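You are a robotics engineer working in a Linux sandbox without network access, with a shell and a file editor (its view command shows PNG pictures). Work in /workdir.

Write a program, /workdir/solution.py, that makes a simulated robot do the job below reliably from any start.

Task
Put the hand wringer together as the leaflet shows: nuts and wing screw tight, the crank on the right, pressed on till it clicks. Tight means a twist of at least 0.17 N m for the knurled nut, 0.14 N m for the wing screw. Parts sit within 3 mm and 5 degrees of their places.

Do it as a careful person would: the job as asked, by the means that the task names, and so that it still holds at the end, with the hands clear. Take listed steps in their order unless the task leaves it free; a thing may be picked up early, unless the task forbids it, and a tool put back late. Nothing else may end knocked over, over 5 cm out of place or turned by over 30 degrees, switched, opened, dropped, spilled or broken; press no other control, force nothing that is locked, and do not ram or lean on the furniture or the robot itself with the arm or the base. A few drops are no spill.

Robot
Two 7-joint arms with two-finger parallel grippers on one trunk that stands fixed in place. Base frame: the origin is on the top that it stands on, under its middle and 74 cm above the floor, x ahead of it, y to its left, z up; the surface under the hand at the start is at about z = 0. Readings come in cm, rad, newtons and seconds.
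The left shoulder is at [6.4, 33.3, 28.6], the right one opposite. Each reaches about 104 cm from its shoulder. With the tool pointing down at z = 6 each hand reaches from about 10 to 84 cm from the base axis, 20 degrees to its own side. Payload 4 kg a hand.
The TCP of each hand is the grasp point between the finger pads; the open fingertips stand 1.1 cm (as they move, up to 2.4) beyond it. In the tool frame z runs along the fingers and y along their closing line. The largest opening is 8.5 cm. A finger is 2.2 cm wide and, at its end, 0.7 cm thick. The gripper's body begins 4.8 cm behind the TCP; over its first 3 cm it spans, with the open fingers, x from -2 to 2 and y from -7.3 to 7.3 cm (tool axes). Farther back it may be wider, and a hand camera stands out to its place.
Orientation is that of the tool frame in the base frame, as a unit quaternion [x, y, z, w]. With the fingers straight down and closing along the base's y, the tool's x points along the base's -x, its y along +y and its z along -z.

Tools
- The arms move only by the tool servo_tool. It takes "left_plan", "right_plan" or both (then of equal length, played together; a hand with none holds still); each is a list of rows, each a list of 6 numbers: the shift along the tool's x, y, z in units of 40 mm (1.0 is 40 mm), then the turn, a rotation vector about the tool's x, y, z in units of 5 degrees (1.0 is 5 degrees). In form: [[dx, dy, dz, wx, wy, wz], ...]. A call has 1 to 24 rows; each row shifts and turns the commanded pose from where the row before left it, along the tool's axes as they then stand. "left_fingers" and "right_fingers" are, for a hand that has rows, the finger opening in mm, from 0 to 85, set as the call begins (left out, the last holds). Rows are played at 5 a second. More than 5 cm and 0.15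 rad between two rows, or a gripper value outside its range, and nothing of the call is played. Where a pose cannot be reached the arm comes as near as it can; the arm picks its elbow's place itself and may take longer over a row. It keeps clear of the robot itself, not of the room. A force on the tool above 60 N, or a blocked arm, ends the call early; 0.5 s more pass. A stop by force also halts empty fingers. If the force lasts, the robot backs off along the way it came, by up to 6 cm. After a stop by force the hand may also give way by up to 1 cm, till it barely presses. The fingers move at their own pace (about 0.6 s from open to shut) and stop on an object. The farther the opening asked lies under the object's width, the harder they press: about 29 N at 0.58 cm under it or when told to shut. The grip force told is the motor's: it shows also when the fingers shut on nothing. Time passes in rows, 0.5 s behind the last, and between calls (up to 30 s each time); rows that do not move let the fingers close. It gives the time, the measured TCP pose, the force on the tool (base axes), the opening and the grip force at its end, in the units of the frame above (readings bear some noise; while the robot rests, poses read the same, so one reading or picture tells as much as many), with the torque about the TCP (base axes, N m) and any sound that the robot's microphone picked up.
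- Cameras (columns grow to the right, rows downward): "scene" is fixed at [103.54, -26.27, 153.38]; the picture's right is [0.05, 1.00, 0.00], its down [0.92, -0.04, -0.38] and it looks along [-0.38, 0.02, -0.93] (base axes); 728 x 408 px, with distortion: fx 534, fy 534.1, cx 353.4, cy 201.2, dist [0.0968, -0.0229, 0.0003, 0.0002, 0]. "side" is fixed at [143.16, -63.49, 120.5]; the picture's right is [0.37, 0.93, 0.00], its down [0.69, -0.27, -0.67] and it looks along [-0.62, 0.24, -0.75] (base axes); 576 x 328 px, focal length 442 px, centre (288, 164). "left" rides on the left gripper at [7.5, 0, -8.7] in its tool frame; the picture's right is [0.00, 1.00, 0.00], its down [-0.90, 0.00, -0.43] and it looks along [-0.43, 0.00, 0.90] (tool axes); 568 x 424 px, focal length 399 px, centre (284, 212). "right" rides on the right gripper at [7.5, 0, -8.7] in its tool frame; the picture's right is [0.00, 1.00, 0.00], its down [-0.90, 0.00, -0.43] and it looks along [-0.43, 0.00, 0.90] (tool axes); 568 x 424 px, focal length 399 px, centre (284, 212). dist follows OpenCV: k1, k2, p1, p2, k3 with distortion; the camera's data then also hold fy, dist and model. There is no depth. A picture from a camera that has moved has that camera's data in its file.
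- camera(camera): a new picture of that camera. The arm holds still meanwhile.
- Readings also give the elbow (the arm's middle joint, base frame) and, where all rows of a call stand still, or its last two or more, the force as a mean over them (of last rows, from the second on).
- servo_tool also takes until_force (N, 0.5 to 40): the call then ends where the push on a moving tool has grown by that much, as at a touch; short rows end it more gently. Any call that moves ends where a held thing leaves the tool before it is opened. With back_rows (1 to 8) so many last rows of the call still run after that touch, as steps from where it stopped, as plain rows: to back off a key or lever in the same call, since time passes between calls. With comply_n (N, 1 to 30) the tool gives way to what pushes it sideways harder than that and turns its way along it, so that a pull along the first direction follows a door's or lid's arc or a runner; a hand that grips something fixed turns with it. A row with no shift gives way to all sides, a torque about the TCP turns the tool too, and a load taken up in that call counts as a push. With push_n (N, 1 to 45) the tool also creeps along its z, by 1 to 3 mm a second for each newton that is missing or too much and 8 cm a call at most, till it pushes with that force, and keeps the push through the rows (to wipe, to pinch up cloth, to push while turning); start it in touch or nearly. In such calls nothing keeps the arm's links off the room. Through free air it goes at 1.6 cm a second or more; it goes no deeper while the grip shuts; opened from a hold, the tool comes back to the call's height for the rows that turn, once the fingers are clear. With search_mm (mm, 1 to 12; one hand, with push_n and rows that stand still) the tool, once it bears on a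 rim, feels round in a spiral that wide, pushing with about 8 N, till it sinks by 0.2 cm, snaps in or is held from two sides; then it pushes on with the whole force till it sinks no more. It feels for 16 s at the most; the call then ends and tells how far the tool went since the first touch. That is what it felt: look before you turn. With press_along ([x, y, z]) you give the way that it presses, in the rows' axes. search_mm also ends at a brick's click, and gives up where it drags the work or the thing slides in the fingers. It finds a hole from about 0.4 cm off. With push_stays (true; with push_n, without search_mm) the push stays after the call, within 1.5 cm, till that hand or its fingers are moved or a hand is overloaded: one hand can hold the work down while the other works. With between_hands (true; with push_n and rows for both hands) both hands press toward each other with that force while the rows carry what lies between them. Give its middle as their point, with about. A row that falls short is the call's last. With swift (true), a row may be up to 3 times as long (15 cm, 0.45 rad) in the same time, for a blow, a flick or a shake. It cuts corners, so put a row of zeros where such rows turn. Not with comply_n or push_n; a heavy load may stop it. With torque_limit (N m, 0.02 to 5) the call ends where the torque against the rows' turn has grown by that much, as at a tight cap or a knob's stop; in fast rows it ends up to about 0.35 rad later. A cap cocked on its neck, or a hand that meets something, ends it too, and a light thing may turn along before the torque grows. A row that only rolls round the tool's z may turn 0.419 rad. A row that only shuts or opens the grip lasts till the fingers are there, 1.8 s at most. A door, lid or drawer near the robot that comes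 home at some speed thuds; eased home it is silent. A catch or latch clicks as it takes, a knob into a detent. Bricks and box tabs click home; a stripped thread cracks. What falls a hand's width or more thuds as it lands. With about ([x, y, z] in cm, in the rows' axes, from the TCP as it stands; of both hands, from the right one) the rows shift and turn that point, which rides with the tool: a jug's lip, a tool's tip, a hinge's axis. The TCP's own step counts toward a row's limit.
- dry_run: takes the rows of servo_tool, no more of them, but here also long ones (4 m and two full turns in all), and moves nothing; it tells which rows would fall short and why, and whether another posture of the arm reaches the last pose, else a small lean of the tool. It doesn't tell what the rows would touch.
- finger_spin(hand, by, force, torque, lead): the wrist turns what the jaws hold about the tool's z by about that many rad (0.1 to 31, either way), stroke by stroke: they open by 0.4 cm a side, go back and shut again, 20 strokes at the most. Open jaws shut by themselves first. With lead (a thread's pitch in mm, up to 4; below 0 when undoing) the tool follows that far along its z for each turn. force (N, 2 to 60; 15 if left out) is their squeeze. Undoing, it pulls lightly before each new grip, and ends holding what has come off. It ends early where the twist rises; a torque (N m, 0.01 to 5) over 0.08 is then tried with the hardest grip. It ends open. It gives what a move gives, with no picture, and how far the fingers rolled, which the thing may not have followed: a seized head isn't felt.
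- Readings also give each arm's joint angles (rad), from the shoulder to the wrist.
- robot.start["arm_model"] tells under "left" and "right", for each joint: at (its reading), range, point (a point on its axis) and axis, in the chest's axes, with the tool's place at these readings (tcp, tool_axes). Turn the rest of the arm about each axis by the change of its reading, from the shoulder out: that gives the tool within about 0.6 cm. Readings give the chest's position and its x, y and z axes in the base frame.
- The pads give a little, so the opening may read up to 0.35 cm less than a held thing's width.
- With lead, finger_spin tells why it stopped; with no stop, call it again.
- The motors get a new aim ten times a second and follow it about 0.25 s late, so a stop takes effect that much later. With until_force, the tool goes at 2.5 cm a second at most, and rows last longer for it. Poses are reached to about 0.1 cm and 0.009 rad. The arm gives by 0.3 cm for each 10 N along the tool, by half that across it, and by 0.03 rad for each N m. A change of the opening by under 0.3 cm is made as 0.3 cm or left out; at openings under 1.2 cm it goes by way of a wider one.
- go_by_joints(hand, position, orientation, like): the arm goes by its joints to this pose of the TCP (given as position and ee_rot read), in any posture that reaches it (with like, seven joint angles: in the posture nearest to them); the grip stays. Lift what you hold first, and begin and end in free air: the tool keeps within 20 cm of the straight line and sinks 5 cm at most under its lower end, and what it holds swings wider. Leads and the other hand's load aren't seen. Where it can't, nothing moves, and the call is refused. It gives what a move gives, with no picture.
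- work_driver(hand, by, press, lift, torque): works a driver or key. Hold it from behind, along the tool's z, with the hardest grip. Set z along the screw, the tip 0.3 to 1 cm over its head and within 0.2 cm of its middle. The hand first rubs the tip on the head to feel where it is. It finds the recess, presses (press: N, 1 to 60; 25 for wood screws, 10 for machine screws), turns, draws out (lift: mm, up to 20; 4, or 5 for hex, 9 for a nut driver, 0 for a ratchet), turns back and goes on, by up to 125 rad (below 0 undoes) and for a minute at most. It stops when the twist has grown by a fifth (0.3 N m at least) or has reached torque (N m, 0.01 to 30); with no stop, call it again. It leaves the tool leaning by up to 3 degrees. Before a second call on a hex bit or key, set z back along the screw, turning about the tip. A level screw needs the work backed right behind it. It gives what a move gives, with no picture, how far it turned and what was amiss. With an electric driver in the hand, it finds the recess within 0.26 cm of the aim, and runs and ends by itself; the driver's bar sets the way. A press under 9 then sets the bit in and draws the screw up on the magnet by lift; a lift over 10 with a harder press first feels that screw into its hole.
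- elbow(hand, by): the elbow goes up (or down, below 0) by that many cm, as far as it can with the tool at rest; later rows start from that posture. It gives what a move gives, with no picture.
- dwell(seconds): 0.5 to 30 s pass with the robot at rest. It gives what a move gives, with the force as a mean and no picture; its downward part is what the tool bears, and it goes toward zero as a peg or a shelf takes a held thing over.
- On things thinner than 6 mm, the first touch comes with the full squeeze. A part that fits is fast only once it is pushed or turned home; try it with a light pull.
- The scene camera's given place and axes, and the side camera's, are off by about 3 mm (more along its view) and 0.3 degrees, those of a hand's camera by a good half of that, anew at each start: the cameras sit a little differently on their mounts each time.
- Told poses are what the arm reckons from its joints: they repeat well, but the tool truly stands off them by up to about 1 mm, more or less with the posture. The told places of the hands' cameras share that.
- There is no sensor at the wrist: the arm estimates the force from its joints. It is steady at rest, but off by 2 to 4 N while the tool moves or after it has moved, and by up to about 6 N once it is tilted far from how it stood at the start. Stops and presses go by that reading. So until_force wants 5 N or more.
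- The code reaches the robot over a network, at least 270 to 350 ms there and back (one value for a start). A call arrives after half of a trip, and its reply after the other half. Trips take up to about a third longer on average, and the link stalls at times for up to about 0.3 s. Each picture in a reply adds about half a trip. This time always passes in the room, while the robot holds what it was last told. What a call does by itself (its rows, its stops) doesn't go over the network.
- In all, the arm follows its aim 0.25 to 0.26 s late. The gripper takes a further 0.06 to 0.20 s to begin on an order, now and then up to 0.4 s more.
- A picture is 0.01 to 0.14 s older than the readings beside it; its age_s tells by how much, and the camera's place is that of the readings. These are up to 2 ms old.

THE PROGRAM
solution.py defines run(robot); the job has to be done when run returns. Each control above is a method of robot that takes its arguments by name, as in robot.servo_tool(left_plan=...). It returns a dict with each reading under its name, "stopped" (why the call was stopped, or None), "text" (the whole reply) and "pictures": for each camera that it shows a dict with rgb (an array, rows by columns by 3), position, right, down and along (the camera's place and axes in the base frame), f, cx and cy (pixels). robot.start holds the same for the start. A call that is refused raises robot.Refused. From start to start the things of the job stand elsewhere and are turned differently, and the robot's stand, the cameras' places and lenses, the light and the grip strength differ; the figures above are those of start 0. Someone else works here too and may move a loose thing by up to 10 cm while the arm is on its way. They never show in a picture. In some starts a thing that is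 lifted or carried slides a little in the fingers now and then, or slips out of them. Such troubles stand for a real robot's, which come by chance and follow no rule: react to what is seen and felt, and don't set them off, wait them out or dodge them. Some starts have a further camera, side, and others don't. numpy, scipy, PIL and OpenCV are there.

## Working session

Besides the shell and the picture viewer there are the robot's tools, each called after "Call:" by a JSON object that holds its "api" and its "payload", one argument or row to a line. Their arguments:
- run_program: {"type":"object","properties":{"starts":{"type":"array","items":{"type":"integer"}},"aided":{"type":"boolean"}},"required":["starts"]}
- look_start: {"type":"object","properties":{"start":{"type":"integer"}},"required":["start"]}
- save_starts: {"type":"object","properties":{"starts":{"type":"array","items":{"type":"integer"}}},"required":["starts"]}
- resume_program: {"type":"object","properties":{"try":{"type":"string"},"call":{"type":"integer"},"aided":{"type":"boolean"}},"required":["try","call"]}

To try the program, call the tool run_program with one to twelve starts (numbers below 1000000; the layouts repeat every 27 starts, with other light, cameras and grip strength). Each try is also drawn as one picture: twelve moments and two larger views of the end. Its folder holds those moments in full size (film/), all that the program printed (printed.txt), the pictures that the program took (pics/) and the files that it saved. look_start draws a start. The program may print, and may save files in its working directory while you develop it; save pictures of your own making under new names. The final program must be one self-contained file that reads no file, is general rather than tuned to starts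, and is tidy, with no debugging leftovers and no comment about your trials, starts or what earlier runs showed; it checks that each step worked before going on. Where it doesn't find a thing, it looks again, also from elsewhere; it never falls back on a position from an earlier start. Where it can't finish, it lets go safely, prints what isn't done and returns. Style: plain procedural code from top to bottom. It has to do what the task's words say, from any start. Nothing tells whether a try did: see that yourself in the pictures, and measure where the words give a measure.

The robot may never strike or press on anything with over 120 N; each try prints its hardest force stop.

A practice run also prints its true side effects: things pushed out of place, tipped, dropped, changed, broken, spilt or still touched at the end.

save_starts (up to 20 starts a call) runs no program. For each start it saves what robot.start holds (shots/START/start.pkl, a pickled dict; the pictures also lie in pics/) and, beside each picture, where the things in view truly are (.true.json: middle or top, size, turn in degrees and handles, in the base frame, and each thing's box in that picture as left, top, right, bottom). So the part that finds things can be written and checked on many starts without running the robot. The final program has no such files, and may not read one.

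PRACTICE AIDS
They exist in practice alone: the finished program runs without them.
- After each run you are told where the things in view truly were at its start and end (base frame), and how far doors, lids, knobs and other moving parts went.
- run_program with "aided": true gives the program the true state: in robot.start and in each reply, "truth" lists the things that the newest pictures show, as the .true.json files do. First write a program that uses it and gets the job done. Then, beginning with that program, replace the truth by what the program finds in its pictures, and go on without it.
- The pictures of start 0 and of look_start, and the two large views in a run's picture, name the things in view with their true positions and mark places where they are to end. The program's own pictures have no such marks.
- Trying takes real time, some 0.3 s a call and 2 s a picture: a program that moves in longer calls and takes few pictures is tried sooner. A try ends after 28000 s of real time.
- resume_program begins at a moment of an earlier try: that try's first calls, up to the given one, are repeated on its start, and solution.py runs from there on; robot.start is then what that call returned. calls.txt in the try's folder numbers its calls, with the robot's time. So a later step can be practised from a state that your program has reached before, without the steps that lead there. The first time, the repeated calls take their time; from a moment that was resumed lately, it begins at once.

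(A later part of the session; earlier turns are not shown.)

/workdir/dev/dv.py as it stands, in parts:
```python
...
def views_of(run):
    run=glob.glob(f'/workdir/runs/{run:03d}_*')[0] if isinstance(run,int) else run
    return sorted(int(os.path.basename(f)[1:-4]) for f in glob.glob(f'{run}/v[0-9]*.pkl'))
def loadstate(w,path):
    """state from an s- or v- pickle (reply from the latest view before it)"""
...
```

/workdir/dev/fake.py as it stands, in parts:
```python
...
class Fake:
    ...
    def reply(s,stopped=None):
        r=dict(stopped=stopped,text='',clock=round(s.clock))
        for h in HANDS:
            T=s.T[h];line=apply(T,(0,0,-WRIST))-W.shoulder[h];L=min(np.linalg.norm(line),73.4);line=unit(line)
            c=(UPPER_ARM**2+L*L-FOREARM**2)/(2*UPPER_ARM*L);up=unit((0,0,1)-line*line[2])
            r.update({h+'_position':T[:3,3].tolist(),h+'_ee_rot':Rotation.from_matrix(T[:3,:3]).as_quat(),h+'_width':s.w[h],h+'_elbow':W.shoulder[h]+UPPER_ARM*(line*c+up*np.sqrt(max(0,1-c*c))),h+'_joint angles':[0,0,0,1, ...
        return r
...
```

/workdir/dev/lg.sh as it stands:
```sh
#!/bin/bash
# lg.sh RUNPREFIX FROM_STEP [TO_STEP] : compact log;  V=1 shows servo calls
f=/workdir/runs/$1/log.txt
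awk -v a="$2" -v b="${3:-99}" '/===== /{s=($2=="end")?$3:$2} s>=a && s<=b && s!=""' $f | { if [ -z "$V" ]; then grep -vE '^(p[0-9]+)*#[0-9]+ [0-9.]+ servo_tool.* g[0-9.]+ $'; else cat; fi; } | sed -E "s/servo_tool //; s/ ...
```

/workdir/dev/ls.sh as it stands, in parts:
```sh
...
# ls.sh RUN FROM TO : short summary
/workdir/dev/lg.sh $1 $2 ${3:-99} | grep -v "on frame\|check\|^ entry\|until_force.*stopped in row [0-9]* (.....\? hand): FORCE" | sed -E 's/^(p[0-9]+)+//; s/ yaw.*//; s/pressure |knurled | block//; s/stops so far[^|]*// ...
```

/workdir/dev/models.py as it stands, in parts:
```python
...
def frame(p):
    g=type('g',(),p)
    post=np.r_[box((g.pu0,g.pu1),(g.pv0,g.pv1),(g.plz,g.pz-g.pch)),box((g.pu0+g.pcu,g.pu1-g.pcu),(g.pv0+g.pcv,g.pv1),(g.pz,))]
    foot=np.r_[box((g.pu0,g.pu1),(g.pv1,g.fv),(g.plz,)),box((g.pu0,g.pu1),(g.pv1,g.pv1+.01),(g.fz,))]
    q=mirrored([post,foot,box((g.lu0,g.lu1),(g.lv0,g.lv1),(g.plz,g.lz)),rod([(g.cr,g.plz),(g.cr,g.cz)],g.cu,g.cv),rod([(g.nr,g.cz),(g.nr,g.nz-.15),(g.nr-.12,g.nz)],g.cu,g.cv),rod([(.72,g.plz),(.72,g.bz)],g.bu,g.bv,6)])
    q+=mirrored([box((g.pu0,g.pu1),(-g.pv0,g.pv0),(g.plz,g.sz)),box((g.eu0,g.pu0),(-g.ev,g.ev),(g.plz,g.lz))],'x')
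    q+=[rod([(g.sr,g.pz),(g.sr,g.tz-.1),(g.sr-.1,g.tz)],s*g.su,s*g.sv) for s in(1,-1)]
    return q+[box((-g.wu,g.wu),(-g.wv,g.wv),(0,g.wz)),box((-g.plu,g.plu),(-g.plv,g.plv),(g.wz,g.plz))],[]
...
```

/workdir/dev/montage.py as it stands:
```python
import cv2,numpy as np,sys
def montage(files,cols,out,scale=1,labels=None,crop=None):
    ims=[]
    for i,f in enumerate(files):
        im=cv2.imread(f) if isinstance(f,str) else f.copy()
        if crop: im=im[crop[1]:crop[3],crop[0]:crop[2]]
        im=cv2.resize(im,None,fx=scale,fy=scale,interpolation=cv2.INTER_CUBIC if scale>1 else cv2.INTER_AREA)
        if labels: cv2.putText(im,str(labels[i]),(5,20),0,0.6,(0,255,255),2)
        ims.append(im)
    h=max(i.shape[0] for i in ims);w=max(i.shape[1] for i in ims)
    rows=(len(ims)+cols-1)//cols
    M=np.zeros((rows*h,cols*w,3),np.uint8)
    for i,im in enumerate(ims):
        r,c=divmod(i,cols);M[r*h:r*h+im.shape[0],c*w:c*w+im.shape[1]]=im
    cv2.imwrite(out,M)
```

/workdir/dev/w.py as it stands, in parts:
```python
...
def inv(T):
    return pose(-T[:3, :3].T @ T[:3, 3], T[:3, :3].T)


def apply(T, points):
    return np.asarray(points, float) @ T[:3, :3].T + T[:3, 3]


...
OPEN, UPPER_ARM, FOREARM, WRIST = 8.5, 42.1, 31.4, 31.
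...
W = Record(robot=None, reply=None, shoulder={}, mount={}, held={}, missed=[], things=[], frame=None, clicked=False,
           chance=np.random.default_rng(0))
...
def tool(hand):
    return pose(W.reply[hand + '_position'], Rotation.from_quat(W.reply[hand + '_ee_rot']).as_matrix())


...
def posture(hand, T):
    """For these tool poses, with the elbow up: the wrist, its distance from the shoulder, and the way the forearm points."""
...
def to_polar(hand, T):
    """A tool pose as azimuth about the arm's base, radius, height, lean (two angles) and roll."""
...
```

```bash
cd /workdir && V=1 C=230 dev/lg.sh 029_start33 2 | grep -v "on frame\|check" | sed -E 's/^(p[0-9]+)+//' | tail -62
```

```text
#173 363.6 {right: 5, right_fingers: 85.0} [4.24 27.41 16.3 ] [170.52 -9.47 85.66] F[-1.2, -0.6, 0.8] w8.51 g0.0 
#174 365.4 {right: 5, right_fingers: 85.0} [3.64 26.06 15.86] [162.44 -10.11 106.75] F[-1.1, 0.7, -0.6] w8.51 g0.1 
#177 368.4 {right: 5, right_fingers: 85.0} [3.62 26.43 15.93] [160.14 -0.3 135.11] F[-0.3, 2.4, -0.4] w8.51 g0.0 
#178 370.2 {right: 5, right_fingers: 85.0} [3.59 26.93 16.1 ] [162.52 9.84 163.5 ] F[-0.1, 2.5, -0.7] w8.51 g0.0 
#179 372.1 {right: 5, right_fingers: 85.0} [3.56 27.27 16.2 ] [169.28 17.45 -166.58] F[-0.7, 0.6, -0.7] w8.51 g0.0 
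#180 373.9 {right: 5, right_fingers: 85.0} [3.55 27.7 16.3 ] [-179.83 19.88 -135. ] F[-0.2, 1.2, -1.0] w8.51 g0.1 
#181 375.7 {right: 5, right_fingers: 85.0} [3.52 28.17 16.38] [-169.9 17.4 -103.35] F[0.5, 0.8, -0.3] w8.51 g0.0 
 inspect bearing block 3 askew 0.89 0.99 [6.71 30.83 0.02] [-0.28 0.49 -129.11] level 0.88 [6.7 30.8 0.05] [-0.08 0.1 -129.09]
 TRUE bearing block [6.49 30.7 2.85] off [-0.22 -0.09 -0.02] tilt 0 yaw -174.0
 TRUE bearing block [-13.11 -0.06 10.7 ] off [-0.2 -0.09 0.03] tilt 0 yaw 135.0
relay bearing block right 4.0 [6.17 30.14 4.32] [179.91 30.1 -129.13]
#183 381.6 {right: 2, right_fingers: 70.8} [3.56 28.15 16.37] [-169.92 17.42 -103.46] F[0.6, 0.7, -0.4] w7.12 g0.0 
#185 383.8 {right: 5, right_fingers: 70.8} [5.65 29.8 11.58] [-177.19 27.84 -123.45] F[0.1, 2.0, -0.2] w7.12 g0.1 
#186 385.1 {right: 2, right_fingers: 70.8} [6.16 30.05 10.3 ] [179.73 30.16 -129.17] F[0.1, 1.8, -0.2] w7.12 g0.1 
#188 386.9 {right: 2, right_fingers: 49.800000000000004} [6.06 30.17 8.78] [179.84 30.13 -129.62] F[0.6, 1.2, 0.3] w5.04 g0.1 
#189 389.8 {right: 10, until_force: 7} [6.13 30.26 4.33] [179.84 30.13 -129.62] F[-0.1, 2.3, 1.4] w5.04 g0.1 
#190 391.4 {right: 3, right_fingers: 28.799999999999997} [6.1 30.23 4.34] [-179.75 30.25 -129.03] F[-0.4, 3.1, 0.4] w3.6 g27.6 
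#191 394.1 {right: 9, until_force: 20} [6.16 30.18 8.36] [-179.93 30.26 -129.67] F[-1.1, 1.1, -2.0] w3.6 g27.4 
#193 402.9 {right: 5} [4.96 30.12 10.45] [-179.4 24.58 -145.94] F[0.7, 1.6, -2.4] w3.6 g26.7 
#194 404.8 {right: 5} [4.63 30.19 12.99] [-176.01 21.88 -147.96] F[-0.3, -0.5, -1.4] w3.6 g26.8 
#195 406.6 {right: 5} [6.37 30.07 18.87] [-168.7 14.39 -122.44] F[0.1, 0.8, -2.2] w3.6 g27.2 
#196 408.4 {right: 5} [7.27 29.39 23. ] [-169.98 12.02 -115.14] F[-0.4, 0.2, -1.1] w3.6 g26.9 
#197 410.3 {right: 5} [8.71 27.67 27.95] [178.8 13.03 -135.85] F[-0.4, 0.2, -0.9] w3.6 g27.1 
#198 411.4 elbow {hand: right, by: 30} [8.71 27.67 27.94] [178.81 13.03 -135.73] F[-0.3, 0.3, -0.9] w3.6 g27.4 right hand out of reach, approached as far as the arm can: row 1
#199 413.2 {right: 5} [6.27 26.9 33.63] [176.83 14.7 -133.93] F[0.1, 1.2, -2.1] w3.6 g27.2 
#200 414.4 elbow {hand: right, by: 30} [6.29 26.91 33.61] [176.82 14.7 -134.05] F[0.1, 1.2, -2.0] w3.6 g27.1 right hand out of reach, approached as far as the arm can: row 1
#201 416.2 {right: 5} [0.88 25.62 42.83] [178.47 18.03 -120.02] F[-0.8, 0.6, -1.6] w3.6 g27.5 
#202 418.1 {right: 5} [-1.12 22.23 46.51] [178.86 20.14 -107.97] F[-0.6, 0.8, -0.6] w3.6 g26.8 
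#203 422.2 {right: 16} [25.33 9. 36.71] [175.43 17.05 -33.21] F[0.6, -0.5, -0.3] w3.6 g27.3 
#204 424.6 elbow {hand: right, by: 30} [25.29 8.97 36.69] [175.36 17.15 -33.13] F[0.6, 0.5, 0.2] w3.6 g27.4 right hand out of reach, approached as far as the arm can: row 1
#205 426.5 {right: 5} [30.61 13.38 34.02] [174.86 16.22 -13.27] F[1.3, -0.1, 1.3] w3.6 g27.2 
#206 428.6 elbow {hand: right, by: 30} [30.6 13.35 34.01] [174.84 16.21 -13.37] F[1.1, -0.1, 1.5] w3.6 g27.5 right hand out of reach, approached as far as the arm can: row 1
#207 430.4 {right: 5} [32.91 19.09 31.31] [174.44 15.45 7.37] F[0.3, 0.8, 0.7] w3.6 g27.8 
#208 431.8 elbow {hand: right, by: 30} [32.91 19.06 31.32] [174.4 15.56 7.36] F[0.9, -0.2, 0.6] w3.6 g27.3 right hand out of reach, approached as far as the arm can: row 1
#209 433.7 {right: 5} [34.34 20.07 23.66] [-179.29 20.79 16.89] F[0.5, -0.2, 0.1] w3.6 g27.4 
#210 435.5 {right: 5} [36.61 20.46 16.63] [-174.8 24.67 19.84] F[0.6, -0.9, 0.7] w3.6 g27.3 
#211 437.1 elbow {hand: right, by: 30} [36.55 20.47 16.6 ] [-174.78 24.83 19.48] F[0.8, -0.3, 1.4] w3.6 g26.4 right hand out of reach, approached as far as the arm can: row 1
#212 439.4 {right: 5} [41.79 18.03 8.62] [-179.94 29.95 0.23] F[-0.6, -0.3, 0.7] w3.6 g27.5 
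#213 440.5 elbow {hand: right, by: 30} [41.79 18.06 8.65] [-179.76 29.77 0.17] F[0.2, -0.1, 0.3] w3.6 g27.0 right hand out of reach, approached as far as the arm can: row 1
#214 442.4 {right: 5} [41.73 17.97 7.33] [-179.66 29.93 0.31] F[-0.3, -0.2, 1.5] w3.6 g27.3 
 TRUE bearing block [41.13 17.96 5.83] off [0.2 -0.01 -0.03] tilt 1 yaw -45.0
 in hand 1 0.72 0.72 [-0. -0.01 0. ]
#216 444.5 {right: 3} [41.77 18.02 5.77] [179.92 30.53 0.15] F[0.7, -0.7, 1.5] w3.6 g27.2 
#217 447.3 {right: 9, until_force: 5} [41.77 18.01 4.3 ] [179.82 30.05 -0.47] F[-0.3, 0.1, 1.5] w3.6 g27.0 stopped in row 9 (right hand): FORCE
#218 448.7 {right: 2, until_force: 5} [41.84 18.01 4.28] [-179.98 30.36 -0.19] F[0.0, -0.2, 1.6] w3.6 g27.2 stopped in row 2 (right hand): FORCE
 put down [41. 18. 0.] [0. 0. 0.] 0.3
#219 450.5 {right: 3, right_fingers: 47.800000000000004} [41.79 18.01 4.29] [179.9 30.04 -0.18] F[-0.4, 0.4, 1.1] w4.8 g0.0 
#220 452.6 {right: 6} [41.87 18. 10.3 ] [179.9 30.04 -0.18] F[-0.5, -0.2, -0.2] w4.8 g0.1 
plan bearing block left 0.0 [41. 18. 6.71] [180. 0. 90.]
#221 460.7 {right: 3} [42.2 18.01 10.58] [-179.51 28.94 -0.69] F[0.5, 0.9, -0.2] w4.8 g0.0 the right forearm leant on something, up to 43 N | hardest press of base, trunk or arm so far: 43 N | stops so far: 1 | stopped in row 1 (r
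#222 461.9 {right: 4} [42.42 18.03 10.88] [-178.81 28.11 -0.84] F[0.0, -0.9, 0.7] w4.8 g0.1 the right forearm leant on something, up to 53 N | hardest press of base, trunk or arm so far: 48 N | stops so far: 2 | stopped in row 1 (
#223 464.1 {right: 5} [42.51 18.26 10.9 ] [-178.12 27.94 -0.36] F[-0.3, -0.1, 1.1] w4.8 g0.0 the right forearm leant on something, up to 109 N | hardest press of base, trunk or arm so far: 109 N | stops so far: 3 | stopped in row 
CRASH ~~~~^^^^^^
 File "solution.py", line 2072, in pick
 return _pick(plan)
 File "solution.py", line 1462, in pick
 park(other_hand(hand))
 ~~~~^^^^^^^^^^^^^^^^^^
 File "solution.py", line 998, in park
 raise Stuck(fthe {hand} arm finds no way back)
<run_path>.Stuck: the right arm finds no way back
```

```bash
cd /workdir && grep -E "^(p[0-9]+)*#(21[3-9]|22[0-3]) " runs/029_start33/log.txt | sed -E 's/.*g[0-9.]+ //' | cut -c1-420 | grep .; grep -n "^21[2-9]\|^22[0-3]" runs/029_start33/calls.txt | cut -c1-200 | head -3; cat > dev/t_tmp.py <<'EOF'
from dv import *; import w; from w import *
run='/workdir/runs/029_start33'
for n in views_of(run)[-6:]:
    loadstate(w,f'{run}/v{n:03d}.pkl'); F=inv(W.frame.T); T=tool('right'); wr,l,fa=posture('right',T)
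    print(n,W.reply['right_joint angles'],'elbow',apply(F,W.reply['right_elbow']),'model',apply(F,wr-FOREARM*fa),'wrist',apply(F,wr),l,to_polar('right',T))
EOF
cd dev; python3 t_tmp.py
```

```text
right hand out of reach, approached as far as the arm can: row 1
stopped in row 9 (right hand): the force on the tool changed by as much as was asked; the commanded pose now lies on the row's line, as far along as the tool got
stopped in row 2 (right hand): the force on the tool changed by as much as was asked; the commanded pose now lies on the row's line, as far along as the tool got
the right forearm leant on something, up to 43 N | hardest press of base, trunk or arm so far: 43 N | stops so far: 1 | stopped in row 1 (right hand): the arm was blocked (forearm on something outside); the commanded pose is now the measured one
the right forearm leant on something, up to 53 N | hardest press of base, trunk or arm so far: 48 N | stops so far: 2 | stopped in row 1 (right hand): the arm was blocked (forearm on something outside); the commanded pose is now the measured one
the right forearm leant on something, up to 109 N | hardest press of base, trunk or arm so far: 109 N | stops so far: 3 | stopped in row 1 (right hand): the arm was blocked (forearm on the robot's body); the commanded pose is now the measured one
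212:212 439.4 s servo_tool
213:213 440.5 s elbow
214:214 442.4 s servo_tool
160 [-0.377, -0.068, 0.297, 1.562, 0.023, 1.644, -0.026] elbow [24.57 26.48 70.65] model [24.69 25.15 70.67] wrist [-6.5  22.35 72.99] [52.96] [-40.13  28.92  41.95  -0.25   0.03   0.  ]
170 [-0.819, -0.124, 0.239, 2.491, 0.033, 0.773, -2.114] elbow [27.34 25.29 70.45] model [26.77 23.61 70.47] wrist [ 5.85 29.9  47.92] [25.83] [ -61.12   17.06   16.87    0.27    0.25 -119.11]
175 [-0.55, 0.188, -0.003, 2.302, 0.222, 0.963, -1.702] elbow [14.5  23.58 69.94] model [14.59 22.99 69.97] wrist [-3.82 18.39 44.95] [31.52] [-48.12  18.71  15.81 -15.11  13.27 -71.67]
182 [-0.93, 0.188, -0.351, 2.293, 0.307, 0.99, 0.892] elbow [14.83 26.64 70.05] model [15.34 23.76 70.13] wrist [-3.87 20.54 45.5 ] [31.48] [-54.46  19.06  16.33 -16.39  11.41  84.59]
187 [-0.681, 0.435, -0.199, 2.403, 0.503, 0.834, 0.143] elbow [ 4.8  23.68 66.84] model [ 5.66 20.37 67.02] wrist [-3.56 17.88 37.1 ] [28.15] [-62.21  16.92  10.25 -27.99  11.03  68.15]
215 [1.986, 0.618, -0.225, 2.152, 0.257, 0.923, -0.058] elbow [44.74 15.67 62.95] model [45.69 20.17 63.32] wrist [57.2  17.86 34.2 ] [36.03] [114.96  20.66   7.3  -10.16  28.15  20.24]
```

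View /workdir/runs/029_start33/film.png

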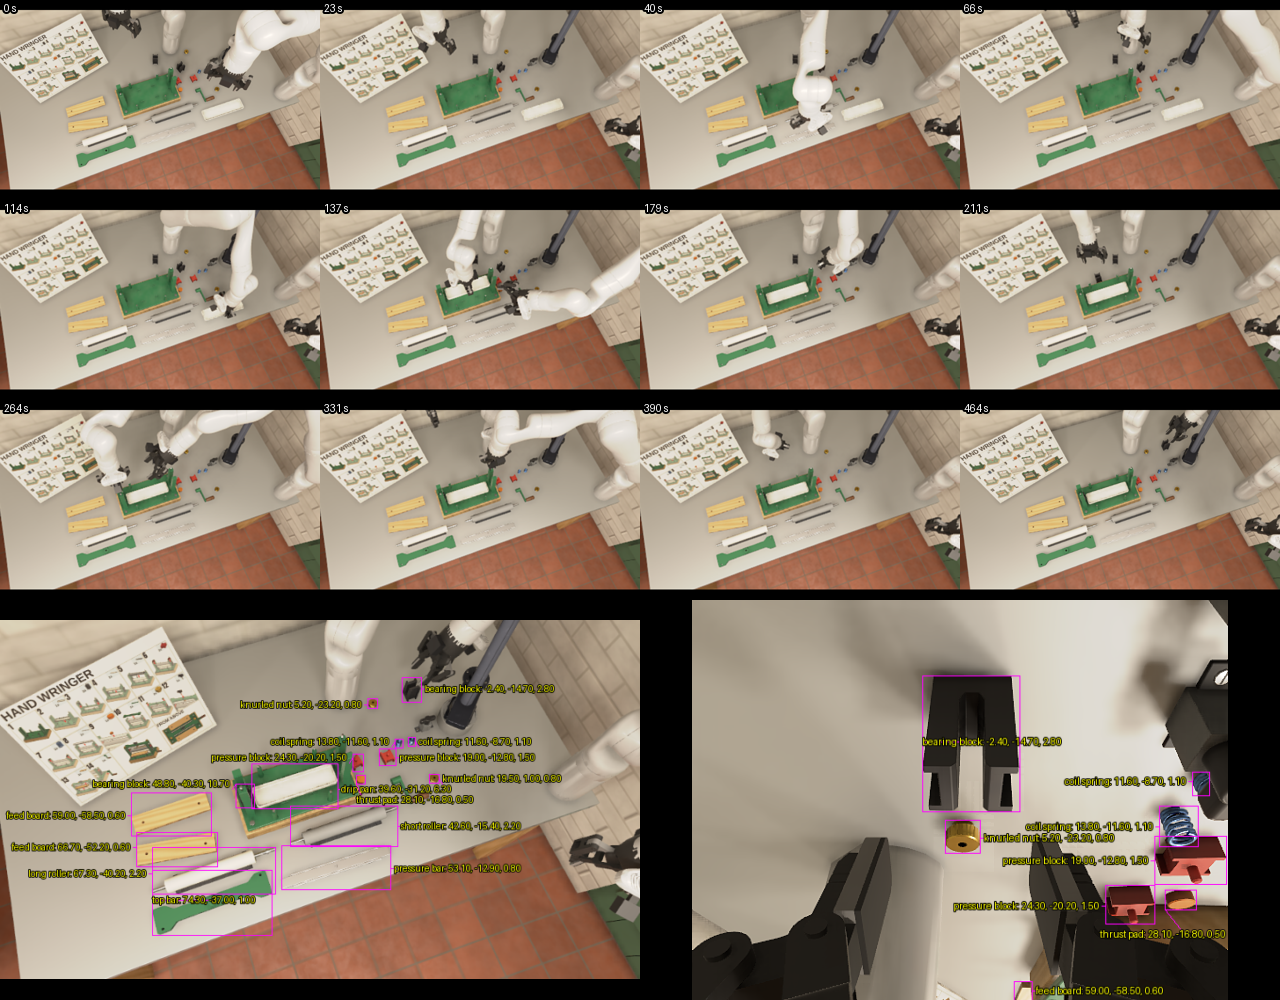

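```bash
cd /workdir; wc -l src/*.py; cat dev/cfg.json
```

```text
  203 src/a_geometry.py
  186 src/b_parts.py
  304 src/c_seeing.py
  334 src/d_moving.py
  249 src/e_knowing.py
  119 src/f_planning.py
  212 src/g_handling.py
  284 src/h_fitting.py
   70 src/z_run.py
 1961 total
{"drop":0.3}
```

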